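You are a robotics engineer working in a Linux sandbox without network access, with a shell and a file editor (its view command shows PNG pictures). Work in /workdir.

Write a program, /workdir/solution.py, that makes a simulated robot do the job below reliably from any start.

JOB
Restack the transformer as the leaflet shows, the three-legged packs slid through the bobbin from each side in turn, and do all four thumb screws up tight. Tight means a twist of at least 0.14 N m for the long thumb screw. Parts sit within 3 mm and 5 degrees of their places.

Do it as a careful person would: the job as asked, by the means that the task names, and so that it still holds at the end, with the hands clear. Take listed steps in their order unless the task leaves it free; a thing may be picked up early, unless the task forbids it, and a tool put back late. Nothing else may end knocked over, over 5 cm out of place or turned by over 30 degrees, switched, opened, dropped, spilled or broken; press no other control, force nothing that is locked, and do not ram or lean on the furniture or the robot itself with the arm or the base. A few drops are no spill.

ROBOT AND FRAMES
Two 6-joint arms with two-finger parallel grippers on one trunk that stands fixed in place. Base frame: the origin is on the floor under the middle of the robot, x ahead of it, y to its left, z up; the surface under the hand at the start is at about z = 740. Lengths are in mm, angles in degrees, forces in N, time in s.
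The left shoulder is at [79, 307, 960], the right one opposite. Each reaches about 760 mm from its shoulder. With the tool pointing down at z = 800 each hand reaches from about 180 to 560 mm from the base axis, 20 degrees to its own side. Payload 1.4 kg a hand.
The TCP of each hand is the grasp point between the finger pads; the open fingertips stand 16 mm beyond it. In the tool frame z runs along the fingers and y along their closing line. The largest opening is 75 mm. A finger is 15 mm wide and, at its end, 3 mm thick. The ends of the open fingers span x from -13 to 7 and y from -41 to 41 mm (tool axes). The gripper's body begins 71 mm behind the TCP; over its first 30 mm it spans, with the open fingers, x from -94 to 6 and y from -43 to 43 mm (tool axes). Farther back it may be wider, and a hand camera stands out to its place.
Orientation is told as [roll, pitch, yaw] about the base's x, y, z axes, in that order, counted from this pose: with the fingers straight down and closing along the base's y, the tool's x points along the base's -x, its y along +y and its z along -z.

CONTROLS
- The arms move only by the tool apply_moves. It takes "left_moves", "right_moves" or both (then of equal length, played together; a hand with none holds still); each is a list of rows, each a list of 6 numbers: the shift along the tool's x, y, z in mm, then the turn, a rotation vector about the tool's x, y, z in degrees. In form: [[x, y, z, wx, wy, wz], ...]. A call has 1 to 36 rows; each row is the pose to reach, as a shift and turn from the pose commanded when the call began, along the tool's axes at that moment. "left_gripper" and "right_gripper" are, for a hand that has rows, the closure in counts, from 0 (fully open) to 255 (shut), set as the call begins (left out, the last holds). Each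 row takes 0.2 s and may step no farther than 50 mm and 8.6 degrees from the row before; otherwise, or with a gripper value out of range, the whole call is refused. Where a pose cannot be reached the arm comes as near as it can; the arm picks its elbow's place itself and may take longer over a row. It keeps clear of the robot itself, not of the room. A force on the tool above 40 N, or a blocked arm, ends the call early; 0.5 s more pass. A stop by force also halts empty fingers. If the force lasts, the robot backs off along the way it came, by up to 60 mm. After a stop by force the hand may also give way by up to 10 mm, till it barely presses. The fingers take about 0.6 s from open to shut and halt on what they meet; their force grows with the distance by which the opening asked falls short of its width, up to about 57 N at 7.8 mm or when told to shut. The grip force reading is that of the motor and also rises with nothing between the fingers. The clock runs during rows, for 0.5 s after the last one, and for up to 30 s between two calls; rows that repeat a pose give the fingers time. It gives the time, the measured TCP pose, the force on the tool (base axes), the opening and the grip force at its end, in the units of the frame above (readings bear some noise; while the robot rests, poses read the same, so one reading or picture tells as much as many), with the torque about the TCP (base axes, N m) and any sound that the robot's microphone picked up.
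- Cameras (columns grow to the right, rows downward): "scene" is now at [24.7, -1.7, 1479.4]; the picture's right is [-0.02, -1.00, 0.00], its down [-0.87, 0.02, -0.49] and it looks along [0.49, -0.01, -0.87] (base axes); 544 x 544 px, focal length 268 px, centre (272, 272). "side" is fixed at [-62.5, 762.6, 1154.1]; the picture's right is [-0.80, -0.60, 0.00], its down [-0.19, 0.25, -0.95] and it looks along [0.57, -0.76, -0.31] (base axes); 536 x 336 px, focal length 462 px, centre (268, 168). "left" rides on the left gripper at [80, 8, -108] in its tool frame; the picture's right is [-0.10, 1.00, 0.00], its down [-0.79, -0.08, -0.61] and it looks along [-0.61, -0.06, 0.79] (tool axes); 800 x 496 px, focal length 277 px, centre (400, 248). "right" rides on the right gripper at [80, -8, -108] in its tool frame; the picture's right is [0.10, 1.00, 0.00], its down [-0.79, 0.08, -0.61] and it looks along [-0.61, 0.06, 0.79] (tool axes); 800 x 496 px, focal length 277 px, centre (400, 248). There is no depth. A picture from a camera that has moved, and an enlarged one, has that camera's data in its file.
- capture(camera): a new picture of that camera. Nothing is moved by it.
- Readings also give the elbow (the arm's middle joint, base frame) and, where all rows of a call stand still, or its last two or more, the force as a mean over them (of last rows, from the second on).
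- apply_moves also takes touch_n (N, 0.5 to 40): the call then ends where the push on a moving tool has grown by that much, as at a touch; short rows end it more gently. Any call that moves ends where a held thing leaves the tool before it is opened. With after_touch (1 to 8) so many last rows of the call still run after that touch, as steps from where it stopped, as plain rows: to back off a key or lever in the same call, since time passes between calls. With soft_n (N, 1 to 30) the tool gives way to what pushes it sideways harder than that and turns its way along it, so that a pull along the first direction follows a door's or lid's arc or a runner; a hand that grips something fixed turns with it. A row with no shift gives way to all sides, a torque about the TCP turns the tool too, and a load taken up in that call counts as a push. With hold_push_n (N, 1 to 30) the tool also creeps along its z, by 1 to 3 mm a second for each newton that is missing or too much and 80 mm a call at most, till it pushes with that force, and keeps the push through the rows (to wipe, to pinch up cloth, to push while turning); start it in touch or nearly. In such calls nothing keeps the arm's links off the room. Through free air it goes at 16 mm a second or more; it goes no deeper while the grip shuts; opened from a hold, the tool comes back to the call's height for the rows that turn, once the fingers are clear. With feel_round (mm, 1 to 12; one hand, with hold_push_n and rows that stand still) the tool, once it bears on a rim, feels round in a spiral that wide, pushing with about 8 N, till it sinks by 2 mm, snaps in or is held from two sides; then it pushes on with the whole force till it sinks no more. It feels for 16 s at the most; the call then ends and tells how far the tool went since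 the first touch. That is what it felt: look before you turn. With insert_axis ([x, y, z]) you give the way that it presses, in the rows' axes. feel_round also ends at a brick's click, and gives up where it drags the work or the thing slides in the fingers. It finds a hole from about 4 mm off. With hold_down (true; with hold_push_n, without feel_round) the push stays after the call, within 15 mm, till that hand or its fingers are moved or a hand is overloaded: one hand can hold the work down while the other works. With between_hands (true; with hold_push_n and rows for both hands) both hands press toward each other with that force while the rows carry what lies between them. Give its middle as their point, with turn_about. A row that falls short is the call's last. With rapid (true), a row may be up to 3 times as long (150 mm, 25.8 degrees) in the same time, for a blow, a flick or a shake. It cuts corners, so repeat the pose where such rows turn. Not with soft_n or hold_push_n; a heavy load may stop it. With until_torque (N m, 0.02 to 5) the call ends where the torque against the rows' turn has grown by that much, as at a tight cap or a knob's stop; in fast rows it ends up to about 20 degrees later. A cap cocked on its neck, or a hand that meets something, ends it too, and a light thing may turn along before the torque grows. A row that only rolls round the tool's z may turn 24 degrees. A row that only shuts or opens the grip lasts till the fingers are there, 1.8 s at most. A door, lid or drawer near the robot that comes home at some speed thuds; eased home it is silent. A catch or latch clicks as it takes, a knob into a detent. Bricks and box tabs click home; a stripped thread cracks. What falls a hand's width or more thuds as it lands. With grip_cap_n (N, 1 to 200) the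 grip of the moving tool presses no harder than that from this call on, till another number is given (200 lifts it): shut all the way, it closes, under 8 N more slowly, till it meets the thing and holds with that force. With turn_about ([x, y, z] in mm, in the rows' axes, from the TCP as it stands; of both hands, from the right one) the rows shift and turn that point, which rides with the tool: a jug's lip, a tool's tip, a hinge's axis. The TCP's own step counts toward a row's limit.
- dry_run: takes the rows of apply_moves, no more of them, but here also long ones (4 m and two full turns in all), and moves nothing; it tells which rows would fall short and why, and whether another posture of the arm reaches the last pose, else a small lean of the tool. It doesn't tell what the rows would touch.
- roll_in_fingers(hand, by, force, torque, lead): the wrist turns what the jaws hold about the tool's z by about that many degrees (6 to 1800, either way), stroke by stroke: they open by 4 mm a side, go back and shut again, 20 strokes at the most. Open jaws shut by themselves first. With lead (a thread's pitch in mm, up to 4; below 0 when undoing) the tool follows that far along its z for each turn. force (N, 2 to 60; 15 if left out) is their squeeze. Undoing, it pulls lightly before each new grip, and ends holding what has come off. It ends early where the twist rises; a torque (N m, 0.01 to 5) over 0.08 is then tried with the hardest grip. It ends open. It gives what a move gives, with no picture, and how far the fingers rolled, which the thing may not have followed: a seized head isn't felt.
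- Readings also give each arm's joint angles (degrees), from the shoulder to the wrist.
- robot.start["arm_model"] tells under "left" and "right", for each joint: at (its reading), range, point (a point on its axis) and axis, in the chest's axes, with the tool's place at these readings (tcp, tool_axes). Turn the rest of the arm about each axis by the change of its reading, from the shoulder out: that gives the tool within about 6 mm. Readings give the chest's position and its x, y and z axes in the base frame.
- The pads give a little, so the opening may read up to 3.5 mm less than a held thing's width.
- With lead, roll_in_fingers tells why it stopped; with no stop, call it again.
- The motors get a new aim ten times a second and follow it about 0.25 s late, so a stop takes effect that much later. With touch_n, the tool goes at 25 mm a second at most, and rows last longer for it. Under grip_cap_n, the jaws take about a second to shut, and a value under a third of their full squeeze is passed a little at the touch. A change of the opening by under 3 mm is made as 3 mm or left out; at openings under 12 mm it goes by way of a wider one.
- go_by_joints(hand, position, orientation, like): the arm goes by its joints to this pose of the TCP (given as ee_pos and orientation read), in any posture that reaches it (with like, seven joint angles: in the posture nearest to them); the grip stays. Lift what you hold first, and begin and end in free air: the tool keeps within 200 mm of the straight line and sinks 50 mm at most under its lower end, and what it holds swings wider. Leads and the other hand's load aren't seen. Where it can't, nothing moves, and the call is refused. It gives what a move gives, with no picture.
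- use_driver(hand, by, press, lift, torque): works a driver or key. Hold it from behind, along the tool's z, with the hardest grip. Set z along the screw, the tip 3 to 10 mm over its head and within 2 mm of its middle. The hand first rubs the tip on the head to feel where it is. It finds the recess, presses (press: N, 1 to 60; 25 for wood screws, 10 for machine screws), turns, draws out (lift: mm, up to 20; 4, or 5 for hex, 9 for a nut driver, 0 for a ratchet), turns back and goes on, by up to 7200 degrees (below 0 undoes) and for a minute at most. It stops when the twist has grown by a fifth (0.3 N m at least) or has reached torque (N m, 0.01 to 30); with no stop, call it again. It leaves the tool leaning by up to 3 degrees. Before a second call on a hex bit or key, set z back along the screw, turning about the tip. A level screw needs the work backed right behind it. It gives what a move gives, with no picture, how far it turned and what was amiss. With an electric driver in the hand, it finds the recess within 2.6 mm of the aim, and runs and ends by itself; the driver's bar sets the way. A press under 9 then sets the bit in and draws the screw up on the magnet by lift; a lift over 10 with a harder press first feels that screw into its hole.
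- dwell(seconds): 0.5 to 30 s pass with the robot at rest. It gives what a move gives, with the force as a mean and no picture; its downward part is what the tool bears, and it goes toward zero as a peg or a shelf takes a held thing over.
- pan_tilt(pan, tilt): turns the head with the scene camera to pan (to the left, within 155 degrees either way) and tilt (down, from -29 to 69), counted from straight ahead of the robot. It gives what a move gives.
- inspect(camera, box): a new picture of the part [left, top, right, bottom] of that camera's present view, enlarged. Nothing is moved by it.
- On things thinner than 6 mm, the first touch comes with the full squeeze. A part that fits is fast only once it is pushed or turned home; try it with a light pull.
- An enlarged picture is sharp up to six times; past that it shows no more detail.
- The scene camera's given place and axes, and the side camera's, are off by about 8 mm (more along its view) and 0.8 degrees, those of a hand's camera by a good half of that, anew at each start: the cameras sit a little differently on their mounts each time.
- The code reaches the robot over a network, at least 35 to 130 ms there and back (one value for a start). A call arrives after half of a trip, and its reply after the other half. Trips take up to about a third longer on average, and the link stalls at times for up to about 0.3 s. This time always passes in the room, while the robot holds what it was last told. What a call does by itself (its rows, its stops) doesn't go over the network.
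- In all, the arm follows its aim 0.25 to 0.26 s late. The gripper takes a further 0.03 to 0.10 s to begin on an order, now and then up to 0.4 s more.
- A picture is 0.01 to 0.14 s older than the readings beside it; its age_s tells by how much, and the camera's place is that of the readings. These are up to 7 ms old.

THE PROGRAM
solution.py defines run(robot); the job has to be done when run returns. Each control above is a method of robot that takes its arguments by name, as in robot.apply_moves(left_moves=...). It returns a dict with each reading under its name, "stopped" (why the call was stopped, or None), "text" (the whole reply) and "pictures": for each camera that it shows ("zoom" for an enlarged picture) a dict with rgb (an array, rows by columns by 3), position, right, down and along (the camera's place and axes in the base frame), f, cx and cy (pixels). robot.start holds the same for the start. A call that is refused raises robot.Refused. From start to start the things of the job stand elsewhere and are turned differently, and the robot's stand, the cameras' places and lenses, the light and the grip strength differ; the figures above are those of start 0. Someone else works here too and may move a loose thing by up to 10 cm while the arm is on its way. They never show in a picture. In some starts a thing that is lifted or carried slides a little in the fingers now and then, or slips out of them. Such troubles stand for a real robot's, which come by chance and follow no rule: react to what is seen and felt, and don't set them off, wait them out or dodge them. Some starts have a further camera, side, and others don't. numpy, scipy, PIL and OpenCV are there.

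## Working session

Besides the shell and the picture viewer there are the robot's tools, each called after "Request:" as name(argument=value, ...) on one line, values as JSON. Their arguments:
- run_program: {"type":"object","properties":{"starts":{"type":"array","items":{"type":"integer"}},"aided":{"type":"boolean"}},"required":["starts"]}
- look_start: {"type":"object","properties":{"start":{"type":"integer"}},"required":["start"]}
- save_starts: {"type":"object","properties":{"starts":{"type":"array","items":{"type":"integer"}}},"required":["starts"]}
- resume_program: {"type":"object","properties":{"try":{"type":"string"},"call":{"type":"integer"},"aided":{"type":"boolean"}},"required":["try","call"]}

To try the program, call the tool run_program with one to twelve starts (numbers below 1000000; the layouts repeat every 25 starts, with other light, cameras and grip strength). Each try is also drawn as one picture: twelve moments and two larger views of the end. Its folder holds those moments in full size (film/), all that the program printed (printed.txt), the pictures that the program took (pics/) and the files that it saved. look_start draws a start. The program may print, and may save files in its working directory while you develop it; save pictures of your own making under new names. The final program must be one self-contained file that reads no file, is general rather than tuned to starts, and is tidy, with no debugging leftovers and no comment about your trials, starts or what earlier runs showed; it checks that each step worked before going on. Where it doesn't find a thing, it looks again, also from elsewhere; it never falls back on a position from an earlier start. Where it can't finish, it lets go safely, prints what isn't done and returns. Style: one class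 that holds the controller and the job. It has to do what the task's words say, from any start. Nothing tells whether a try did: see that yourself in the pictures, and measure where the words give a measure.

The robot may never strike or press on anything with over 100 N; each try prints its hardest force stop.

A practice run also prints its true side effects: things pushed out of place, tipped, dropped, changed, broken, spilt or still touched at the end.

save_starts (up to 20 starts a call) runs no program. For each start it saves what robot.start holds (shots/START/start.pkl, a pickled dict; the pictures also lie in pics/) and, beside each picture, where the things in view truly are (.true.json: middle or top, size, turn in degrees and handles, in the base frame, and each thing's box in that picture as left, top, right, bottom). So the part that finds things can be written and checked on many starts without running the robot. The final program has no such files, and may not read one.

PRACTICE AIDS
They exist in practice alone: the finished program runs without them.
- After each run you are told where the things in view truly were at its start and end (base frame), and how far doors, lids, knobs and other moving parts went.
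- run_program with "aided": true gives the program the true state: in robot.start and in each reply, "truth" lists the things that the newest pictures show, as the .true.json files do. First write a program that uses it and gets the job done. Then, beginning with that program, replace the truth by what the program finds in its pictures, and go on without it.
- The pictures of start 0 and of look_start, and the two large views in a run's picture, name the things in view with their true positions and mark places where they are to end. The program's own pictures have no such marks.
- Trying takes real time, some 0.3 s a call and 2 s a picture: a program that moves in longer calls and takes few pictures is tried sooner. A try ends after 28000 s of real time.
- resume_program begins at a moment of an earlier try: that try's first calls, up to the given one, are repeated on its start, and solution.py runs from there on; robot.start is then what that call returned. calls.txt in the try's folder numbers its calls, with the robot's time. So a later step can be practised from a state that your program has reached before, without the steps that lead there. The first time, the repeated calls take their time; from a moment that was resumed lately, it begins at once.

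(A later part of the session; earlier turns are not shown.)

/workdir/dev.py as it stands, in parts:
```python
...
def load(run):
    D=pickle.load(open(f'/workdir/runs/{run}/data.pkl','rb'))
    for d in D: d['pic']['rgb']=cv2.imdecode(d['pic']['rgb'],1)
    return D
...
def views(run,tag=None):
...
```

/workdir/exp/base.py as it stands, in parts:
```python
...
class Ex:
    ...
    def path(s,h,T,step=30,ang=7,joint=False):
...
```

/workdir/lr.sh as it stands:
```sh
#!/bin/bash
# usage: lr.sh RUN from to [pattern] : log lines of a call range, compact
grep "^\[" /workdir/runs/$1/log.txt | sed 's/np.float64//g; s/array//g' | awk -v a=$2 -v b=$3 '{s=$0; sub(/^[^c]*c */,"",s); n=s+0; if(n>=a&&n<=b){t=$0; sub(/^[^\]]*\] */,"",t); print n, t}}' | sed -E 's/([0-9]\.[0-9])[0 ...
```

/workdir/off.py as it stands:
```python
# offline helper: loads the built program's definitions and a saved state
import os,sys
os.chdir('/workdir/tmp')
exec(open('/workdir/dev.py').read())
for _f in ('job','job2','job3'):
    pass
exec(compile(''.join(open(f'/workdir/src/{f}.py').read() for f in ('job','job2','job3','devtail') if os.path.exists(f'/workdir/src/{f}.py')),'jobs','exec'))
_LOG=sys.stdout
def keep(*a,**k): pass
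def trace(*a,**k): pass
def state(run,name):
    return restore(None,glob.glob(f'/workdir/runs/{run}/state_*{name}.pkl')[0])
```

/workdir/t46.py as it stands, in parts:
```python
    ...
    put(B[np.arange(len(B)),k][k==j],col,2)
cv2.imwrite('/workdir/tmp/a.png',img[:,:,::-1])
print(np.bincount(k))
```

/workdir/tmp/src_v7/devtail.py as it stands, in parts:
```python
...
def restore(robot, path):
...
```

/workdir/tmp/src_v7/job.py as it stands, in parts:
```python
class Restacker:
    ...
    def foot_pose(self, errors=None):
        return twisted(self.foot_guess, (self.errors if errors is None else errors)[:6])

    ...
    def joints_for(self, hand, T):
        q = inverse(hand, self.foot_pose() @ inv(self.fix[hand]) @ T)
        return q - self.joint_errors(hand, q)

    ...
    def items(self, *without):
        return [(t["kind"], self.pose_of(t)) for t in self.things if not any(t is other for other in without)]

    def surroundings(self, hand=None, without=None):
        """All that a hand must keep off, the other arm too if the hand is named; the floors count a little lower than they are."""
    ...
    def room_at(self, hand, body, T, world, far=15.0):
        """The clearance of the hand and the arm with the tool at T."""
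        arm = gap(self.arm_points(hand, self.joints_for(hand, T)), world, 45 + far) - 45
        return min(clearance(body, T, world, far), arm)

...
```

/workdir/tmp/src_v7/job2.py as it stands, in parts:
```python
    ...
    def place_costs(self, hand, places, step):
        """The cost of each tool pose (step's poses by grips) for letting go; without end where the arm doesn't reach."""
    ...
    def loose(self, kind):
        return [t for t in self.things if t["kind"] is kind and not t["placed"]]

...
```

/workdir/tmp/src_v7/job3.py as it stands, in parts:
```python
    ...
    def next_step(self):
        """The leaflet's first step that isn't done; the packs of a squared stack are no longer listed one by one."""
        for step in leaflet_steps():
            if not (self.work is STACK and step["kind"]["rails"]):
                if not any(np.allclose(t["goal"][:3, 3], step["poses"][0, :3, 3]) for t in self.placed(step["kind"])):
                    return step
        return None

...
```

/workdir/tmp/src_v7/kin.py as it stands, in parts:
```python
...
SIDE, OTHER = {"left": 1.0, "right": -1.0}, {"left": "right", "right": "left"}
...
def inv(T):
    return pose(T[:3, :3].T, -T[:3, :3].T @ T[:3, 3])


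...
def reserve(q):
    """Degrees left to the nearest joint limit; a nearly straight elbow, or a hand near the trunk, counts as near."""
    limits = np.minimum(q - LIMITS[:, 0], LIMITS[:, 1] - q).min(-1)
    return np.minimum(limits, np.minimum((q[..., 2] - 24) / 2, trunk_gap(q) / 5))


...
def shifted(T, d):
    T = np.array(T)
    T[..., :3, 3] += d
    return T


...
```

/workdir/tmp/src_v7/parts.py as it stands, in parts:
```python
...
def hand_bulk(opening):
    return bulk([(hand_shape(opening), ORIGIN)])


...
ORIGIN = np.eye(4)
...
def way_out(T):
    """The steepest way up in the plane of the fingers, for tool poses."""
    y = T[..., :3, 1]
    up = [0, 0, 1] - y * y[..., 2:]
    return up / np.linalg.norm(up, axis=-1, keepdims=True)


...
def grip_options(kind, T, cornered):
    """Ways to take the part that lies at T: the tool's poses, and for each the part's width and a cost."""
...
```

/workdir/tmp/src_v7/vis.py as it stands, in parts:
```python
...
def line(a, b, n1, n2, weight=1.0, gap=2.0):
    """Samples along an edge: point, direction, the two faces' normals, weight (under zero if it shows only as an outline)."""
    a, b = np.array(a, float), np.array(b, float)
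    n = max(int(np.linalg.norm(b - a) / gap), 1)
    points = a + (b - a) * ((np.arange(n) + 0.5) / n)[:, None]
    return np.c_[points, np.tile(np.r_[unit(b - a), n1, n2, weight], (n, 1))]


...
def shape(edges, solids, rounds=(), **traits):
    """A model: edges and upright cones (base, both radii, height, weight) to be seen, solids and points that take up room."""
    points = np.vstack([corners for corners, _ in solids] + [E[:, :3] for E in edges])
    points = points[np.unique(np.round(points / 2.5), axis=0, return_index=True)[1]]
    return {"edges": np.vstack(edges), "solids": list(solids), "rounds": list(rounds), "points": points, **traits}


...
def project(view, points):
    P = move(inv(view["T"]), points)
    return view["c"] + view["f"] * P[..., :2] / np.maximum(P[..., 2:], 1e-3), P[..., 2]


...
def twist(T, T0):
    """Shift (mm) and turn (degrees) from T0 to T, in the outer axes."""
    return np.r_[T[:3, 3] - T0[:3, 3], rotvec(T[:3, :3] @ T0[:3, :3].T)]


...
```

```bash
cd /workdir && W=150 ./lr.sh 035_start12 505 552 | grep -v "work \|scene \|circle\| at \|grip \|refit\|board" | head -50; cat > t61.py <<'EOF'
import sys,pickle,numpy as np
run=sys.argv[1]; names=sys.argv[2].split(','); a,b=int(sys.argv[3]),int(sys.argv[4])
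f=open(f'/workdir/runs/{run}/views.pkl','rb'); last=None
while True:
    try: d=pickle.load(f)
    except EOFError: break
    if a<=d['call']<=b and d['truth']:
        foot=d['foot'] if d['foot'] is not None else np.array(eval(sys.argv[5]))
        s=['%s %d %d %d y%d t%d'%(t['name'][:4],*(np.array(t['centre'])-foot),t.get('yaw') or 0,t.get('tilt') or 0) for t in d['truth'] if any(n in t['name'] for n in names) and (t['centre'][2]>799 or 'all' in names)]
        s=sorted(s)
        if s!=last: print(d['call'],d['tag'],s)
        last=s
EOF
python t61.py 035_start12 stra,clam 400 560
```

```text
505 lower (0.7, 0) 13.4 8.6 [-28.3 22.6 24.6]
506 lower (0.7, 0) 8.6 6.0 [-28.1 21.9 21.9]
507 lower (0.7, 0) 6.0 1.5 [-28.1 21.9 17.5]
509 placed bracket 0.5 186 [-0.9 1.9 2.7]
513 screw 0.5 139 [-26.5 19.2 -1.6] [-2.7 -1.9] centre [-27.6 20.8 31.2] ['long -28 22 32 y132 t0']
513 CHECKPOINT p17
513 options [(6.8)]
513 options [(6.8), (7.9)]
513 STEP thumb screw right 6.8 [170.1 -52.9 -24.4 79.0 52.6 -89.8] [31. 73. 40. 44. 88. -41.] [20. 59. 78. 61. 25. 69.]
521 gripped 16.4 54.3
524 post left [-53. 170. 194.] [-28. 8. 111. 35. 119. 45.]
527 screw 0.5 228 [-28.9 -27.4 61.7] [-1.6 -0.7 ] centre [-29.3 -26.4 94.7] ['long -29 -24 96 y-178 t1']
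527 placed bracket 0.2 226 [0.2 -0.0 0.9]
530 screw 0.4 264 [-32.4 -17.6 48.2] [2.4 1.1 ] centre [-31.8 -19.0 81.2] ['long -31 -19 80 y-177 t3']
530 placed bracket 0.1 202 [0.0 -0.3 -1.2]
534 screw 0.5 245 [-28.5 -21.9 36.8 ] [0.5 0.1] centre [-28.4 -22.2 69.8 ] ['long -28 -23 71 y-177 t1']
534 placed bracket 0.2 208 [0.0 -0.0 -0.7]
536 lower (0.7, 0) 16.0 11.1 [-30.7 -21.9 27.1 ]
537 lower (0.7, 0) 11.1 7.1 [-28.7 -21.6 23.1]
538 lower (0.7, 0) 7.1 3.3 [-27.7 -21.8 19.3]
540 placed bracket 0.2 204 [-3.3 -0.8 -1.3]
544 screw 0.5 141 [-27.4 -21.6 -1.8] [0.2 -0.6 ] centre [-27.7 -21.7 31.1] ['long -28 -22 32 y-176 t0']
544 CHECKPOINT p18
544 COURSE left -15 75.0 -120.0 [27.5 22. ]
550 head 0.2 96 [27.4 21.9 75.4] ['long 27 24 32 y-103 t4']
550 TROUBLE a screw's head doesn't show in its place ['woun 0 0 17 y91 t0', 'stra 0 22 20 y91 t0', 'thre 0 -6 20 y-89 t0', 'stra 38 -47 24 y-158 t13',
401 work ['clam -1 24 39 y90 t0', 'clam 1 -24 39 y-90 t0', 'stra 0 -22 28 y90 t0']
415 left ['clam -1 24 39 y92 t0', 'clam 16 -48 33 y-30 t18']
440 work ['clam -2 24 39 y92 t0', 'clam 15 -48 33 y-31 t18']
452 left ['clam -2 24 39 y93 t0', 'clam 15 -48 33 y-31 t19']
513 left ['clam -1 26 39 y92 t0', 'clam 15 -48 33 y-31 t18']
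544 left ['clam 0 26 39 y92 t0', 'clam 15 -47 33 y-31 t18']
```

```bash
cd /workdir && ls runs/035_start12/pics | grep -E "^(40[4-9]|41[0-6])" ; sed -n '405,416p' runs/035_start12/calls.txt | cut -c1-220; W=170 ./lr.sh 035_start12 375 393 "STEP|post|gripped|grip "; cat > mont.py <<'EOF'
import sys,glob,cv2,numpy as np
# usage: mont.py RUN call call ... -> tmp/a.png
run=sys.argv[1]; ims=[]
for c in sys.argv[2:]:
    for f in sorted(glob.glob(f'/workdir/runs/{run}/pics/{int(c):03d}_*.png')+glob.glob(f'/workdir/runs/{run}/pics/{int(c):03d}_*.jpg'))[:1]:
        im=cv2.imread(f); s=min(640/im.shape[1],420/im.shape[0]); im=cv2.resize(im,None,fx=s,fy=s,interpolation=cv2.INTER_AREA)
        t=np.zeros((420,640,3),np.uint8); t[:im.shape[0],:im.shape[1]]=im; cv2.putText(t,c,(5,20),0,0.7,(0,255,255),2); ims.append(t)
while len(ims)%2: ims.append(np.zeros_like(ims[0]))
cv2.imwrite('/workdir/tmp/a.png',np.vstack([np.hstack(ims[i:i+2]) for i in range(0,len(ims),2)]))
EOF
python mont.py 035_start12 410 411 414 415
```

```text
409_zoom.json
409_zoom.png
412_zoom.json
412_zoom.png
415_zoom.json
415_zoom.png
405 621.5 s inspect
406 623.8 s apply_moves
407 625.0 s apply_moves
408 626.3 s apply_moves
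409 627.5 s apply_moves
410 627.7 s inspect
411 628.0 s inspect
412 629.8 s apply_moves
413 631.0 s apply_moves
414 631.2 s inspect
415 631.4 s inspect
416 636.4 s apply_moves
378 STEP thumb screw right 1.8 [84.8 -330.6 -12.5 41.0 75.9 -46.4] [-9. 63. 59. 66. 78. 47.] [30. 27. 133. -49. 61. -12.]
386 gripped 16.3 53.6
388 grip 0.6 121 [0.2 0.0 -1.3 -0.0 -1.4 0.2 ]
389 post left [-13. 170. 194.] [-16. 37. 75. 57. 132. 20.]
392 grip [-1.2 -1.6 0.0 -0.1 -2.3 0.4]
```

View /workdir/tmp/a.png

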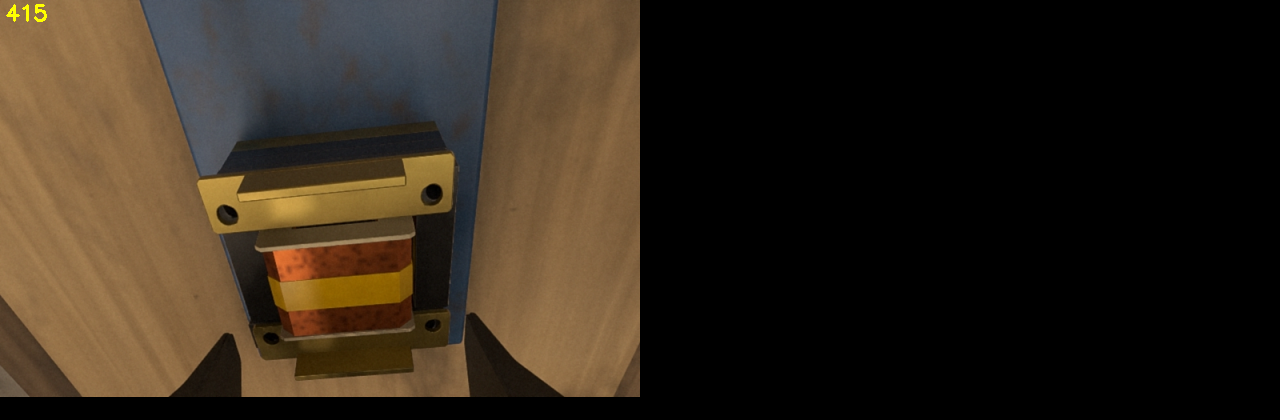

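```bash
cd /workdir && cat runs/035_start12/pics/415_zoom.json | cut -c1-400; ls runs/035_start12/pics | wc -l; grep -c inspect runs/035_start12/calls.txt; cat t43.py | head -30
```

```text
{"position": [418.4, 104.9, 923.4], "right": [0.9952, -0.0967, 0.02], "down": [-0.0808, -0.6816, 0.7273], "along": [-0.0567, -0.7254, -0.686], "f": 539.4, "cx": 447.7, "cy": 482.7, "age_s": 0.042}
558
274
import sys
exec(open('/workdir/dev.py').read())
# usage: run:tag:call[:index] ...   crops round the work
ims=[]
for a in sys.argv[1:]:
    p=a.split(':'); V=[v for v in views(p[0],p[1]) if v['call']==int(p[2])]
    if len(p)>3: V=[V[int(p[3])]]
    for v in V:
        c=np.array([float(x) for x in os.environ.get('C','0,0,35').split(',')]); r=float(os.environ.get('R',70))
        uv,d=project(v,c); h=r*v['f']/d
        M=np.array([[200/h,0,200-uv[0]*200/h],[0,200/h,200-uv[1]*200/h]])
        img=cv2.warpAffine((255*(v['rgb']/255.)**(1/1.4)).astype(np.uint8),M,(400,400),flags=cv2.INTER_CUBIC)
        cv2.putText(img,'%s %s %d'%(p[0][4:],v['tag'],v['call']),(5,20),0,0.55,(255,255,0),2)
        ims.append(img)
show(ims,int(os.environ.get('N',4)))
```

```bash
cd /workdir && cat > mont.py <<'EOF'
import sys,glob,cv2,os,numpy as np
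# usage: mont.py RUN call call ... -> tmp/a.png (inspect calls)
run=sys.argv[1]; ims=[]
calls=[int(l.split()[0]) for l in open(f'/workdir/runs/{run}/calls.txt') if 'inspect' in l]
files=sorted(glob.glob(f'/workdir/runs/{run}/pics/*_zoom.png'),key=lambda f:int(os.path.basename(f).split('_')[0]))
print(len(calls),len(files))
W,H=int(os.environ.get('PW',640)),int(os.environ.get('PH',420)); N=int(os.environ.get('N',2))
for c in sys.argv[2:]:
    im=cv2.imread(files[calls.index(int(c))]); s=min(W/im.shape[1],H/im.shape[0]); im=cv2.resize(im,None,fx=s,fy=s,interpolation=cv2.INTER_AREA)
    im=(255*(im/255.)**(1/1.3)).astype(np.uint8)
    t=np.zeros((H,W,3),np.uint8); t[:im.shape[0],:im.shape[1]]=im; cv2.putText(t,c,(5,20),0,0.7,(0,255,255),2); ims.append(t)
while len(ims)%N: ims.append(np.zeros_like(ims[0]))
cv2.imwrite('/workdir/tmp/a.png',np.vstack([np.hstack(ims[i:i+N]) for i in range(0,len(ims),N)]))
EOF
python mont.py 035_start12 410 411 414 415
```

```text
274 274
```

View /workdir/tmp/a.png

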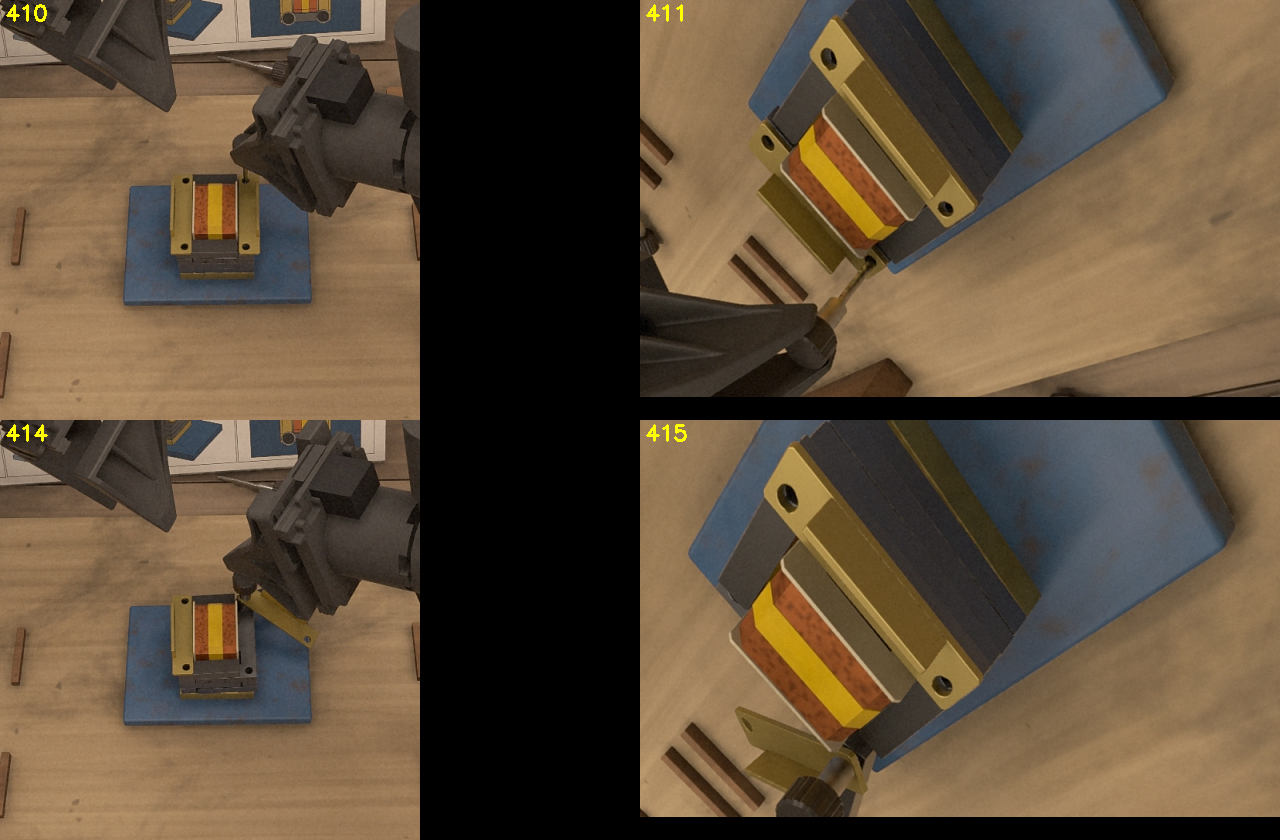

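```bash
cd /workdir && W=150 ./lr.sh 035_start5 284 304 | grep -v "work " | head -30; echo; for s in 6:250:266 8:415:431 10:312:328 13:392:407 7:362:377; do IFS=: read a b c <<< "$s"; echo "== $a"; W=150 ./lr.sh 035_start$a $b $c "options|refit|found|board|STEP" | tail -8; done
```

```text
286 squeezed 54.9 21.1 []
289 placed bobbin 0.7 161 [-0.6 -0.6 0. ]
289 CHECKPOINT p11
289 options [(4.3)]
289 STEP bracket right 4.3 [-110.2 -374.6 -21.8 0.9 0.2 105.3] [-1. 17. 139. 31. 60. -110.] [60. 64. 40. 51. 120. 55.]
293 board 0.4 657 [-5.2 -0.4 1.4 0.1 0.6 0.5]
293 refit bracket 0.7 140 [-1.6 1.4 -0.0 -1.2 -0.3 -0.4]
295 board 0.4 827 [-0.6 -1.2 -1.3 0.1 0.0 -0.1]
295 refit bracket 0.7 141 [-0.1 0.4 -0.2 0.1 0.1 -0.2]
296 at pick [0.0 -0.0 -0.1 -0.2 0.1 -0.1 ]
297 gripped 1.3 53.2
299 grip 0.6 103 [-1.9 0.2 3.4 -0.2 -0.9 0.3]
301 grip 0.6 102 [0.0 -0.0 0.0 -0.1 -0.0 -0.1]
301 TROUBLE a pose is out of the right arm's reach ['woun 410 130 791 y-90 t0', 'stra 411 152 794 y90 t0', 'thre 410 124 794 y-90 t0', 'stra 410 108 8
302 TROUBLE a pose is out of the right arm's reach ['woun 410 130 791 y-90 t0', 'stra 411 152 794 y90 t0', 'thre 410 124 794 y-90 t0', 'stra 410 108 8
303 TROUBLE a pose is out of the right arm's reach ['woun 410 130 791 y-90 t0', 'stra 411 152 794 y90 t0', 'thre 410 124 794 y-90 t0', 'stra 410 108 8
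304 TROUBLE a pose is out of the right arm's reach ['woun 410 130 791 y-90 t0', 'stra 411 152 794 y90 t0', 'thre 410 124 794 y-90 t0', 'stra 410 108 8

== 6
264 options []
264 options []
264 options []
266 board 0.4 348 [-0.3 -0.9 -1.1 -0.1 0.0 0.2]
266 refit straight pack 0.5 70 [-0.3 4.2 0.0 -0.0 0.0 -0.2]
266 refit thumb screw 0.4 105 [-3.9 -1.2 -0.0 -0.1 -0.0 -3.2]
== 8
428 options []
428 options []
428 options []
431 board 0.7 143 [0.1 0.7 -2.1 0.1 -0.0 0.4]
431 refit bracket 0.9 99 [-0.1 0.0 0.0 1.3 -0.0 0.5]
== 10
325 options []
325 options []
325 options []
328 board 0.7 188 [-4.0 1.6 -2.1 -0.0 0.0 -0.2]
328 refit bracket 0.9 99 [1.6 0.1 0.4 -0.1 0.2 -0.3 ]
== 13
404 options []
404 options []
404 options []
407 board 0.6 157 [-3.2 -1.4 -2.1 0.0 0.0 0.2]
407 refit bracket 0.6 168 [-0.8 -0.1 -0.3 0.1 -0.2 0.6 ]
== 7
374 refit thumb screw 0.3 55 [2.4 10.1 -0.6 0.9 -0.2 8.2]
374 found bracket 0.5 [36.6 385.4 -19.8 2.1 3.1 -50.0] 1 -1 1
374 options []
374 options []
374 options []
377 board 0.4 228 [-6.4 -0. -1.8 -0.0 0.0 0.3]
377 refit bracket 0.5 120 [0.8 2.3 0.1 -1.6 -3.3 -2.4]
377 found bracket 0.5 [53.7 -408.1 -25.6 6.2 -10.6 60.3] 0 0.7 1
```

```bash
cd /workdir && cat > t62.py <<'EOF'
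exec(open('/workdir/off.py').read())
import pickle
log=lambda *a:None
def last_state(run):
    job=restore(None,sorted(glob.glob(f'/workdir/runs/{run}/state_*.pkl'))[-1])
    v=views(run,'look')[-1]
    job.things=[dict(t,kind=KINDS[t['kind']]) for t in v['things']]
    return job
if __name__=='__main__':
  for run in sys.argv[1:]:
    job=last_state(run); step=job.next_step()
    print(run, job.foot_pose()[:3,3].round(), step['poses'][0,:3,3])
    for t in job.things:
        if not t['placed']: print('  ',t['kind']['name'],twist(t['T'],ORIGIN).round(1))
    for t in job.loose(step['kind']):
        picks,widths,costs=grip_options(t['kind'],t['T'],False); world=job.surroundings(without=t)
        for hand in SIDE:
            q=job.joints_for(hand,picks); able=reserve(q)>4
            pc=job.place_costs(hand,step['poses'][:,None]@(inv(t['T'])@picks),step)
            rooms=[min(job.room_at(hand,hand_bulk(min(int(w)+6,75)),shifted(P,d*way_out(P)),world,6) for d in (0,14,34)) for P,w in zip(picks[able],widths[able])]
            print(t['T'][:2,3].round(),hand,'picks',len(picks),'able',able.sum(),'placeable',np.isfinite(pc[:,able]).sum(),'room',np.round(max(rooms,default=-99),1), 'n room', sum(r>1.2 for r in rooms))
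EOF
python t62.py 035_start6 035_start8 035_start10 035_start13
```

```text
035_start6 [408.  89. 774.] [  0. -22.  28.]
   three-legged pack [-94.9 165.8 -11.2   0.    0.   -0.1]
   straight pack [  13.7 -258.   -17.9  -87.9    1.5    1.1]
   bracket [  69.9 -363.4  -21.5    0.3   -1.4  102.2]
   bracket [ 34.2 387.9 -19.9 -13.2 -13.9 -30.6]
   thumb screw [ -92.1 -208.4  -11.5  -13.8   80.4   15.2]
   thumb screw [ 131.4  -85.3  -11.9   99.3   13.8 -136.3]
   thumb screw [  83.6 -192.6  -12.6   56.1   69.7  -62.7]
   thumb screw [-184.7  -79.8  -24.7  -57.7   71.3   61.5]
[  14. -258.] left picks 22 able 3 placeable 3 room 2.1 n room 3
[  14. -258.] right picks 22 able 18 placeable 8 room 2.2 n room 17
035_start8 [418.  29. 772.] [  0.  -21.7  32. ]
   bracket [  45.1 -402.8  -23.     2.4 -127.1  126.4]
   thumb screw [ 162.1 -319.3  -24.4   46.5   90.1  -39.8]
   thumb screw [  76.7 -226.3  -12.8   74.9   61.3  -79.2]
   thumb screw [143.2  -1.3 -12.6 -62.4  55.6  81.5]
[  45. -403.] left picks 44 able 0 placeable 0 room -99 n room 0
[  45. -403.] right picks 44 able 42 placeable 0 room 6 n room 33
035_start10 [421. -63. 772.] [  0.  -21.7  32. ]
   bracket [-98.9 412.1 -22.5 -90.4  -5.4   9.5]
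   thumb screw [ 142.6 -322.7  -13.2   15.1   89.8  -14.6]
   thumb screw [129.6  83.9 -11.9 -97.7  16.1 131.8]
   thumb screw [  76.7 -219.7  -12.3   69.6   59.   -79.1]
[-99. 412.] left picks 44 able 40 placeable 8 room 6 n room 39
[-99. 412.] right picks 44 able 0 placeable 0 room -99 n room 0
035_start13 [510.  84. 774.] [  0.  -21.7  32. ]
   bracket [  79.  -406.6  -22.7   -7.8  126.1 -125.5]
   thumb screw [ -42.2 -215.9   -7.9   -0.6   77.6    2.2]
   thumb screw [  55.7 -245.1  -12.7   85.    50.7  -93.6]
   thumb screw [ 125.8 -128.3   -6.7  -61.6   57.8   79. ]
   thumb screw [ 183.7 -114.5  -25.    69.7   70.4  -67.7]
[  79. -407.] left picks 44 able 0 placeable 0 room -99 n room 0
[  79. -407.] right picks 44 able 0 placeable 0 room -99 n room 0
```

```bash
cd /workdir && W=200 ./lr.sh 035_start1 455 510 | grep -v "work \|scene \| at " | head -40; grep STOP runs/035_start1/log.txt | cut -c1-500; grep -n "inspect" runs/035_start1/calls.txt | awk '$1+0>555 && $1+0<600' | wc -l;  cat t12.py | head -20
```

```text
455 screw 0.5 203 [24.2 22.0 44.0] [0.2 0.4] centre [24.5 21.9 77.0] []
455 grip [0.1 -1.0 0.2 -0.0 -0.1 0.1 ]
455 placed bracket 0.4 265 [-1.0 -0.8 -0.0]
458 screw 0.5 202 [26.0 21.8 38.4] [-0.3 1.1] centre [26.6 21.9 71.4] []
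458 grip [-0.5 0.6 -0.1 0.4 0.1 -1.1]
458 placed bracket 0.4 263 [-1.0 -0.9 -0.1 ]
460 lower (0.7, 0) 15.9 11.7 [26.7 22.6 27.6]
461 lower (0.7, 0) 11.7 7.2 [27. 22.5 23.2]
462 lower (0.7, 0) 7.2 3.8 [26.9 21.7 19.7]
464 placed bracket 0.4 276 [-1.1 0.0 1.6]
468 screw 0.5 128 [26.2 20.6 -1.4] [-0.9 1.2] centre [26.9 21.1 31.5] []
468 CHECKPOINT p16
468 options [(10.4)]
468 options [(10.4), (10.0)]
468 ASIDE thumb screw right 8.0 [79.4 -247.9 -12.4 -72.0 58.3 82.0] [7. 34. 113. 14. 124. 82.] [49. 28. 123. -0. 70. -40.]
472 board 0.6 326 [-4.0 -0.4 -1.4 0.0 0.5 -0.0]
472 refit thumb screw 0.5 113 [0.4 -1.7 -1.0 -0.2 -0.0 -0.3 ]
474 board 0.6 305 [0. 0.1 -0.4 -0.0 0.0 -0.0]
474 refit thumb screw 0.3 107 [0.4 -1.1 -0.6 -0.5 -0.1 -0.4]
476 found thumb screw 0.6 [80.4 -250.0 -12.4 -74.3 56.2 84.7] 1 0.0 2
476 options [(11.1)]
476 options [(11.1), (11.5)]
476 STEP thumb screw right 11.1 [80.4 -250.0 -12.4 -74.3 56.2 84.7] [7. 33. 128. -10. 102. -98.] [18. 36. 104. 39. 23. -94.]
479 board 0.5 303 [-2.6 -1.3 -1.0 -0.1 0.0 -0.0]
479 refit thumb screw 0.5 129 [-3.0 0.5 0. 0.1 0.0 -3.4]
483 board 0.3 312 [-2.3 -4.2 -1.3 0.0 -0.0 0.0]
483 refit thumb screw 0.6 117 [-2.2 -4.1 -1.6 5.6 1.2 0.9 ]
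490 foot 0.5 269 [0.2 -0.2 -0.0 0. -0. 0.0]
490 refit thumb screw 0.5 144 [5.8 4.1 0.0 -4.7 -0.8 -0.4]
490 options [(6.8)]
490 options [(6.8), (8.9)]
490 STEP thumb screw right 6.8 [79.4 -248.3 -11.5 -71.3 57.2 83.1] [10. 33. 126. -8. 106. -92.] [27. 14. 149. -46. 59. -19.]
493 board 0.5 310 [-2.7 -1.6 -1.2 -0.1 0.1 -0.1 ]
493 refit thumb screw 0.5 126 [-0.3 -0.1 0.1 -0.4 -0.0 1.8]
496 board 0.6 346 [-0.2 -1.1 -0.3 0.0 -0. -0.0]
496 refit thumb screw 0.6 127 [0.4 -0.7 0.8 -1.5 -0.4 -1.9]
501 gripped 7.8 19.1
503 grip 0.7 89 [-7.6 -0.0 -0.8 0.1 13.1 -0.6 ]
504 post left [-53. 202. 194.] [-17. 46. 78. 49. 142. -23.]
507 screw 0.4 248 [-31.1 27.7 60.8] [3.3 2.3] centre [-29.7 25.8 93.7] []
[1846 c 484 t 802 cpu 155] STOP stopped in row 3 (right hand): the force on the tool passed its limit at 55 N (the readings are from after the stop); the commanded pose is now the measured one clock: 802.1 | left_ee_pos: [232.8, 517.1, 1003.9] | left_orientation: [-0.5, 3.3, 19.8] | left_wrist_force: [-0.6, 0.1, 0.2] | left_torque: [0.0, -0.03, 0.0] | left_opening: 32.2 | left_grip_force: 0.0 | left_joint angles: [-46.7, 12.7, 0.0, 85.7, 84.8, 91.1, -26.9] | left_elbow: [113.0, 357.0, 1218.0] | 
20
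import sys
exec(open('/workdir/dev.py').read())
run=sys.argv[1]; calls=[int(a) for a in sys.argv[3:]]; tag=sys.argv[2]
V=[v for v in views(run,tag) if v['call'] in calls]
ims=[]
for v in V:
    v=dict(v); img=(255*(v['rgb']/255.)**(1/1.4)).astype(np.uint8)
    if os.environ.get('D','1')=='1':
        items=[(FOOT if any(t["kind"] in (1,2) for t in v["things"]) else STACK,ORIGIN)]+[(KINDS[t['kind']],t['T']) for t in v['things'] if np.linalg.norm(t['T'][:3,3]-(v['T'][:3,3]+170*v['T'][:3,2]))<160]
        for k,(m,T) in enumerate(items):
            o=[s for j,(m2,T2) in enumerate(items) if j!=k for s in moved_solids(T2,m2['solids'])]
            E=seen_edges(m,T,dict(v,cover=v['cover']+o))
            for a,b in project(v,move(T,E[:,:3]))[0]:
                cv2.circle(img,(int(a*16),int(b*16)),14,[(0,255,0),(255,0,255),(0,255,255),(255,0,0)][k%4],-1,cv2.LINE_AA,4)
    cv2.putText(img,'%s %d'%(v['tag'],v['call']),(5,20),0,0.6,(255,255,0),2)
    ims.append(img)
show(ims,2,float(os.environ.get('S',1)))
```

```bash
cd /workdir && python - <<'EOF'
exec(open('/workdir/dev.py').read())
V=views('035_start1','notice'); print([(v['call'],v['rgb'].shape) for v in V][:12])
v=[v for v in V if v['rgb'].shape[1]>900][-1]
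uv,d=project(v,np.array([185.,11,-28])); print(uv, v['rgb'].shape)
u,w=uv.astype(int); a=v['rgb'][max(w-250,0):w+150,u-320:u+320].copy()
for x in (190,198,210,220,230):
    p=project(v,np.array([(x,y,-34.) for y in (-90,-70)]))[0]-[u-320,max(w-250,0)]
    cv2.line(a,tuple(p[0].astype(int)),tuple(p[1].astype(int)),(0,255,0),1); cv2.putText(a,str(x),tuple(p[0].astype(int)),0,0.35,(255,255,0),1)
b=[v for v in views('035_start1','look') if v['call']==483][0]['rgb']
b=cv2.resize(b,(640,400)); a=cv2.resize(a,(640,400))
cv2.imwrite('/workdir/tmp/a.png',(255*(np.hstack([a,b])[:,:,::-1]/255.)**(1/1.4)).astype(np.uint8))
EOF
```

```text
[(10, (544, 1632, 3)), (45, (496, 800, 3)), (47, (496, 800, 3)), (72, (496, 800, 3)), (74, (496, 800, 3)), (107, (496, 800, 3)), (109, (496, 800, 3)), (138, (496, 800, 3)), (140, (496, 800, 3)), (163, (496, 800, 3)), (165, (496, 800, 3)), (191, (496, 800, 3))]
[776.05  41.55] (544, 1632, 3)
```

View /workdir/tmp/a.png

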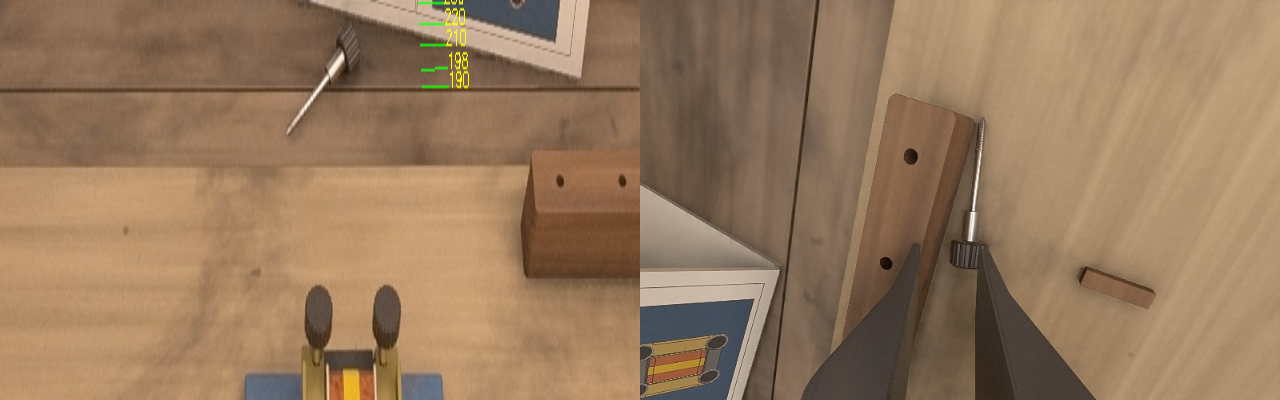

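```bash
cd /workdir && python - <<'EOF'
exec(open('/workdir/dev.py').read())
import json
feet={0:(510,30),1:(410,-70),2:(510,30),3:(510,30),4:(410,30),5:(410,130),6:(410,80),7:(510,80),8:(410,30),9:(410,130),10:(410,-70),11:(460,-20),12:(410,30),13:(510,80)}
ims=[]
for s,(fx,fy) in feet.items():
    run=('035' if s not in (2,11) else '031')+'_start%d'%s
    f=sorted(glob.glob(f'/workdir/runs/{run}/pics/*_scene.png'))[0]
    j=json.load(open(f[:-3]+'json')); im=cv2.imread(f)
    R=np.array([j['right'],j['down'],j['along']]); p=np.array(j['position'])
    ys,xs=np.meshgrid(np.arange(400,-400,-2.),np.arange(340,100,-2.))
    P=np.stack([xs+fx,ys+fy,np.full_like(xs,740)],-1); C=(P-p)@R.T
    o=cv2.remap(im,(C[...,0]/C[...,2]*j['f']+j['cx']-.5).astype('f'),(C[...,1]/C[...,2]*j['f']+j['cy']-.5).astype('f'),cv2.INTER_CUBIC)
    cv2.line(o,(0,71),(400,71),(0,255,0),1); cv2.putText(o,str(s),(5,20),0,0.6,(0,255,255),2); ims.append(o)
ims.append(np.zeros_like(ims[0]))
cv2.imwrite('/workdir/tmp/a.png',np.vstack([np.hstack(ims[i:i+3]) for i in range(0,15,3)]))
EOF
```

```text
(no output)
```

View /workdir/tmp/a.png

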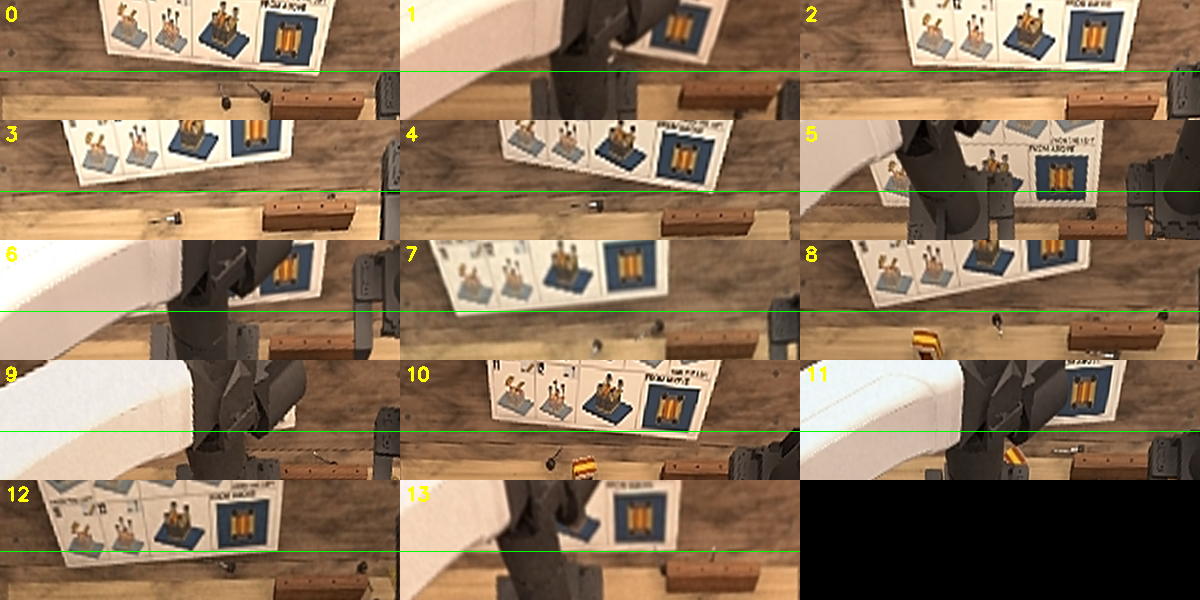

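```bash
cd /workdir && W=140 ./lr.sh 035_start6 0 262 "straight pack" | grep -v placed | head -40
```

```text
15 found straight pack 0.8 [-94.8 255.5 -11.1 0. 0. -0.2] 0 -1 4
15 found straight pack 0.7 [-95.0 -255.5 -11.1 0. 0. -0.0] 0 -1 3
15 found straight pack 0.7 [12.3 -257.7 -16.7 -87.4 -1.1 -0.7 ] 0 -1 2
15 found straight pack 0.6 [10.2 255.4 -11.1 0. 0. 0.1] 0 -1 1
15 found straight pack 0.5 [-111.3 -219.9 -16.7 82.6 10.5 14.1] 0 -1 0
48 refit straight pack 0.6 70 [0.2 1.3 -0.0 -0.0 0.0 -1.4]
78 STEP straight pack left 0.8 [10.4 256.7 -11.1 0. 0. -1.2] [13. 35. 108. 36. 90. -78.] [-33. 42. 91. 46. 94. 55.]
81 refit straight pack 0.7 136 [0.0 0.0 -0.4 0.0 0.0 0.8]
83 refit straight pack 0.7 136 [0.0 0.2 -0.4 0.1 0. 0.1]
144 STEP straight pack right 1.8 [-95.0 -255.5 -11.1 0. 0. -0.0] [23. 19. 133. 23. 73. -65.] [44. 55. 64. 50. 77. -44.]
147 refit straight pack 0.9 136 [0.0 -0.4 0.6 0.5 -0.0 0.2 ]
149 refit straight pack 0.7 136 [-0.0 -0.1 0.2 0.1 0.0 0.0]
213 STEP straight pack left 1.2 [-94.8 255.5 -11.1 0. 0. -0.2] [17. 17. 136. 26. 90. -74.] [-34. 40. 89. 49. 94. 55.]
216 refit straight pack 0.7 136 [-0.1 -0.3 0.4 0.0 0.0 0.2]
218 refit straight pack 0.7 136 [-0.1 -0.3 0.4 0.1 0.0 0.0]
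```

```bash
cd /workdir && for s in 8:100:112 13:200:216 9:364:379 7:462:477; do IFS=: read a b c <<< "$s"; echo "== $a"; W=120 ./lr.sh 035_start$a $b $c " at |grip|STEP|placed" | tail -11; done
```

```text
== 8
102 placed straight pack 0.6 136 [-2.1 -1.0 0.0]
104 at pick [-0.6 0.5 0.0 0.1 0.1 -0.0]
105 gripped 65.1 50.6
112 at [2.7 -0.1 0.8 0.0 -0.4 0.0] [2.7 0.1 1.0] ['stra 3 23 6 y-90 t0']
== 13
202 grip 0.7 124 [0.3 0.0 -1.1 -0.0 0.2 -0.1]
204 grip 0.4 124 [0.0 0.0 -0.1 -0.0 -0. 0.1]
206 grip 0.4 124 [0.1 0.0 -0.1 -0.0 0. 0.0]
206 at [-1.9 1.9 -1.4 0.3 0.3 0.0] [1.9 2. 1.6] ['stra -2 30 26 y-91 t1']
208 grip 0.4 124 [0.9 -0.1 -1.9 0.1 0.1 -0.2]
208 at [-0.3 2.4 0.8 0.1 0.4 0.2] [0.3 2.5 1.0] ['stra 0 22 21 y-91 t1']
213 grip 0.4 126 [0.1 -0.0 -0.1 -0.0 0.0 0.0]
213 at [0.3 2.1 0.6 -0.1 0.0 0.2] [0.3 2.2 0.7] []
216 grip 0.4 126 [0.0 -0.0 -0.1 0.0 0.0 -0.0]
216 at [1.0 1.9 0.5 0.1 -0.1 0.3] [1.0 2.1 0.6] ['stra 1 21 20 y-90 t0']
216 at [1.0 1.9 0.5 0.1 -0.1 0.3] [1.0 2.1 0.6] ['stra 1 21 20 y-90 t0']
== 9
365 grip 0.6 92 [-0.0 -0.0 0.2 0.0 -0.1 0.0]
367 grip 0.5 92 [-0.0 0.0 0.1 -0.0 0.1 -0.1 ]
367 at [-0.1 0.6 -1.8 -0.0 0.0 0.0] [0.1 0.7 1.9] []
371 grip 0.6 91 [-0.0 0.0 0.0 -0.0 -0.1 -0.0]
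371 at [-0.3 -1.2 0.1 -0.0 -0.0 0.2] [0.3 1.3 0.1] []
375 grip 0.6 91 [-0.0 -0. 0.1 -0.0 -0.0 0.0]
375 at [-0.2 -0.8 0.1 -0.1 0.0 -0.2] [0.2 1.0 0.1] []
379 grip 0.5 90 [-1.0 -0.2 0.5 0.4 -3.0 0.4]
379 at [1.4 0.1 -0.8 -0.3 -3.1 -0.3] [1.5 0.3 2.3] []
379 at [1.4 0.1 -0.8 -0.3 -3.1 -0.3] [1.5 0.3 2.3] []
== 7
462 grip 0.4 112 [0.9 -0.0 -2.9 -0.5 2.6 0.8]
462 at [-0.9 0.3 2.5 0.6 2.7 -0.5 ] [0.9 0.6 3.8] []
467 grip 0.4 112 [0.4 0.2 -0.9 -0.2 5.7 -0.1 ]
467 at [2.5 -3.2 5.4 -0. 4.6 -0.4] [2.6 3.4 7.6] []
472 grip 0.3 113 [-2.0 -0.1 -0.4 0.6 -0.5 0.6 ]
472 at [5.6 -1.3 4.4 -0.5 -1.1 0.1] [5.6 1.4 5.0] []
477 grip 0.4 113 [1.3 -0.1 -1.1 -0.0 5.3 0.1]
477 at [4.5 -1.1 4.7 0.2 3.7 -0.2] [4.6 1.2 6.4] []
477 at [4.5 -1.1 4.7 0.2 3.7 -0.2] [4.6 1.2 6.4] []
```

```bash
cd /workdir && W=130 ./lr.sh 035_start9 700 860 "COURSE|TWIST|head|TROUBLE" | head -40; echo; W=130 ./lr.sh 035_start7 815 830 | head -20
```

```text
707 TWIST [0.0 0.0 0.0 -0. 0.0] 0.2 2
709 head 0.6 71 [27.5 -22.0 53.7] ['long 27 -22 27 y114 t0']
710 COURSE left -15 75.0 -120.0 [-27.5 -22. ]
715 head 0.6 72 [-27.6 -22.0 58.2] ['long -28 -22 32 y-44 t0']
717 head 0.4 70 [-27.5 -22.0 57.5] ['long -28 -22 32 y-44 t0']
719 head 0.4 71 [-27.4 -22.0 57.1] ['long -28 -22 32 y-44 t0']
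721 head 0.4 71 [-27.6 -21.9 57.2] ['long -28 -22 32 y-44 t0']
731 head 0.3 74 [-27.6 -21.9 55.9 ] ['long -28 -22 30 y-102 t0']
740 head 0.3 73 [-27.5 -21.9 54.3] ['long -28 -22 29 y-156 t0']
764 TWIST [0.0 0.0 0.0 0.0 0. ] 0.0 0
784 TWIST [0.0 0.0 0.0 0.0 0. ] 0.0 0
804 TWIST [0.0 0.0 0.0 0.0 0. ] 0.0 0
805 TROUBLE a screw doesn't get tight ['woun 0 0 17 y-90 t0', 'stra 0 22 20 y90 t0', 'thre 0 -6 20 y-90 t0', 'stra 0 -22 28 y-90 t
815 COURSE left -15 85.0 -110.0 [27.5 22. ]
820 head 0.4 71 [27.5 22.0 57.8] ['long 27 22 32 y-119 t0']
822 head 0.5 70 [27.6 22. 57.5] ['long 27 22 32 y-119 t0']
824 head 0.6 70 [27.5 22.1 58.1] ['long 27 22 32 y-119 t0']
826 head 0.5 70 [27.5 22.0 57.9] ['long 27 22 32 y-119 t0']
836 head 0.5 72 [27.5 21.9 56.5] ['long 27 22 30 y-176 t0']
845 head 0.5 72 [27.5 22. 56.4] ['long 27 22 29 y129 t0']
852 head 0.5 72 [27.5 22.0 54.8] ['long 27 22 28 y100 t0']
857 head 0.5 72 [27.5 22.0 54.2] ['long 27 22 27 y-144 t0']

815 circle -100 ax 0.0 o 16.9 10.4 miss [-0.1 0.3 3.5 0.1 0.1 0.5] [(802.0, 26.0)] [([510.0, 80.0], -90.0)]
816 circle 40 ax -0.0 o 31.9 0.0 miss [2.9 -3. 6.1 -0.3 -0.8 -0.2] [(802.0, 26.0)] [([510.0, 80.0], -90.0)]
817 circle -100 ax 0.0 o 16.7 10.5 miss [-0.6 0.2 4.3 0. 0.1 0.4] [(802.0, -113.0)] [([510.0, 80.0], -90.0)]
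818 circle 40 ax -0.0 o 31.7 0.0 miss [2.7 -2.1 6.2 -0.3 -0.6 -0.3] [(802.0, -113.0)] [([510.0, 80.0], -90.0)]
819 circle -100 ax 0.0 o 16.9 10.5 miss [0.1 0.5 3.9 0.2 0.1 0.3] [(802.0, 107.0)] [([510.0, 80.0], -90.0)]
820 circle 40 ax -0.0 o 31.9 0.0 miss [4.6 -3.6 7. -0.4 -0.9 -0.1] [(802.0, 107.0)] [([510.0, 80.0], -90.0)]
821 circle -100 ax 0.0 o 16.7 12.2 miss [-0.5 -0.4 4.2 -0.2 0.2 0.2] [(802.0, -27.0)] [([510.0, 80.0], -90.0)]
822 circle 40 ax -0.0 o 31.6 0.0 miss [2.2 -3.2 7.4 -0.1 -0.7 -0.3] [(802.0, -28.0)] [([510.0, 80.0], -90.0)]
823 work left 0.4 562 [0.0 0.2 1.0 0.2 0.0 -0.1]
823 head 0.4 75 [27.5 -21.9 54.6] ['long 28 -22 28 y-28 t0']
824 circle -100 ax 0.0 o 16.9 6.5 miss [-0.2 -0.3 4.6 -0.1 0.2 0.4] [(801.0, -117.0)] [([510.0, 80.0], -90.0)]
825 circle 40 ax -0.0 o 31.9 0.1 miss [2.5 -4.4 7.1 -0.3 -0.8 -0.1] [(801.0, -117.0)] [([510.0, 80.0], -90.0)]
826 STOP stopped in row 15 (left hand): the held thing left the tool; the commanded pose is now the measured one clock: 1390.4 | l
826 TROUBLE the left arm was stopped: stopped in row 15 (left hand): the held thing left the tool; the commanded pose is now the m
```

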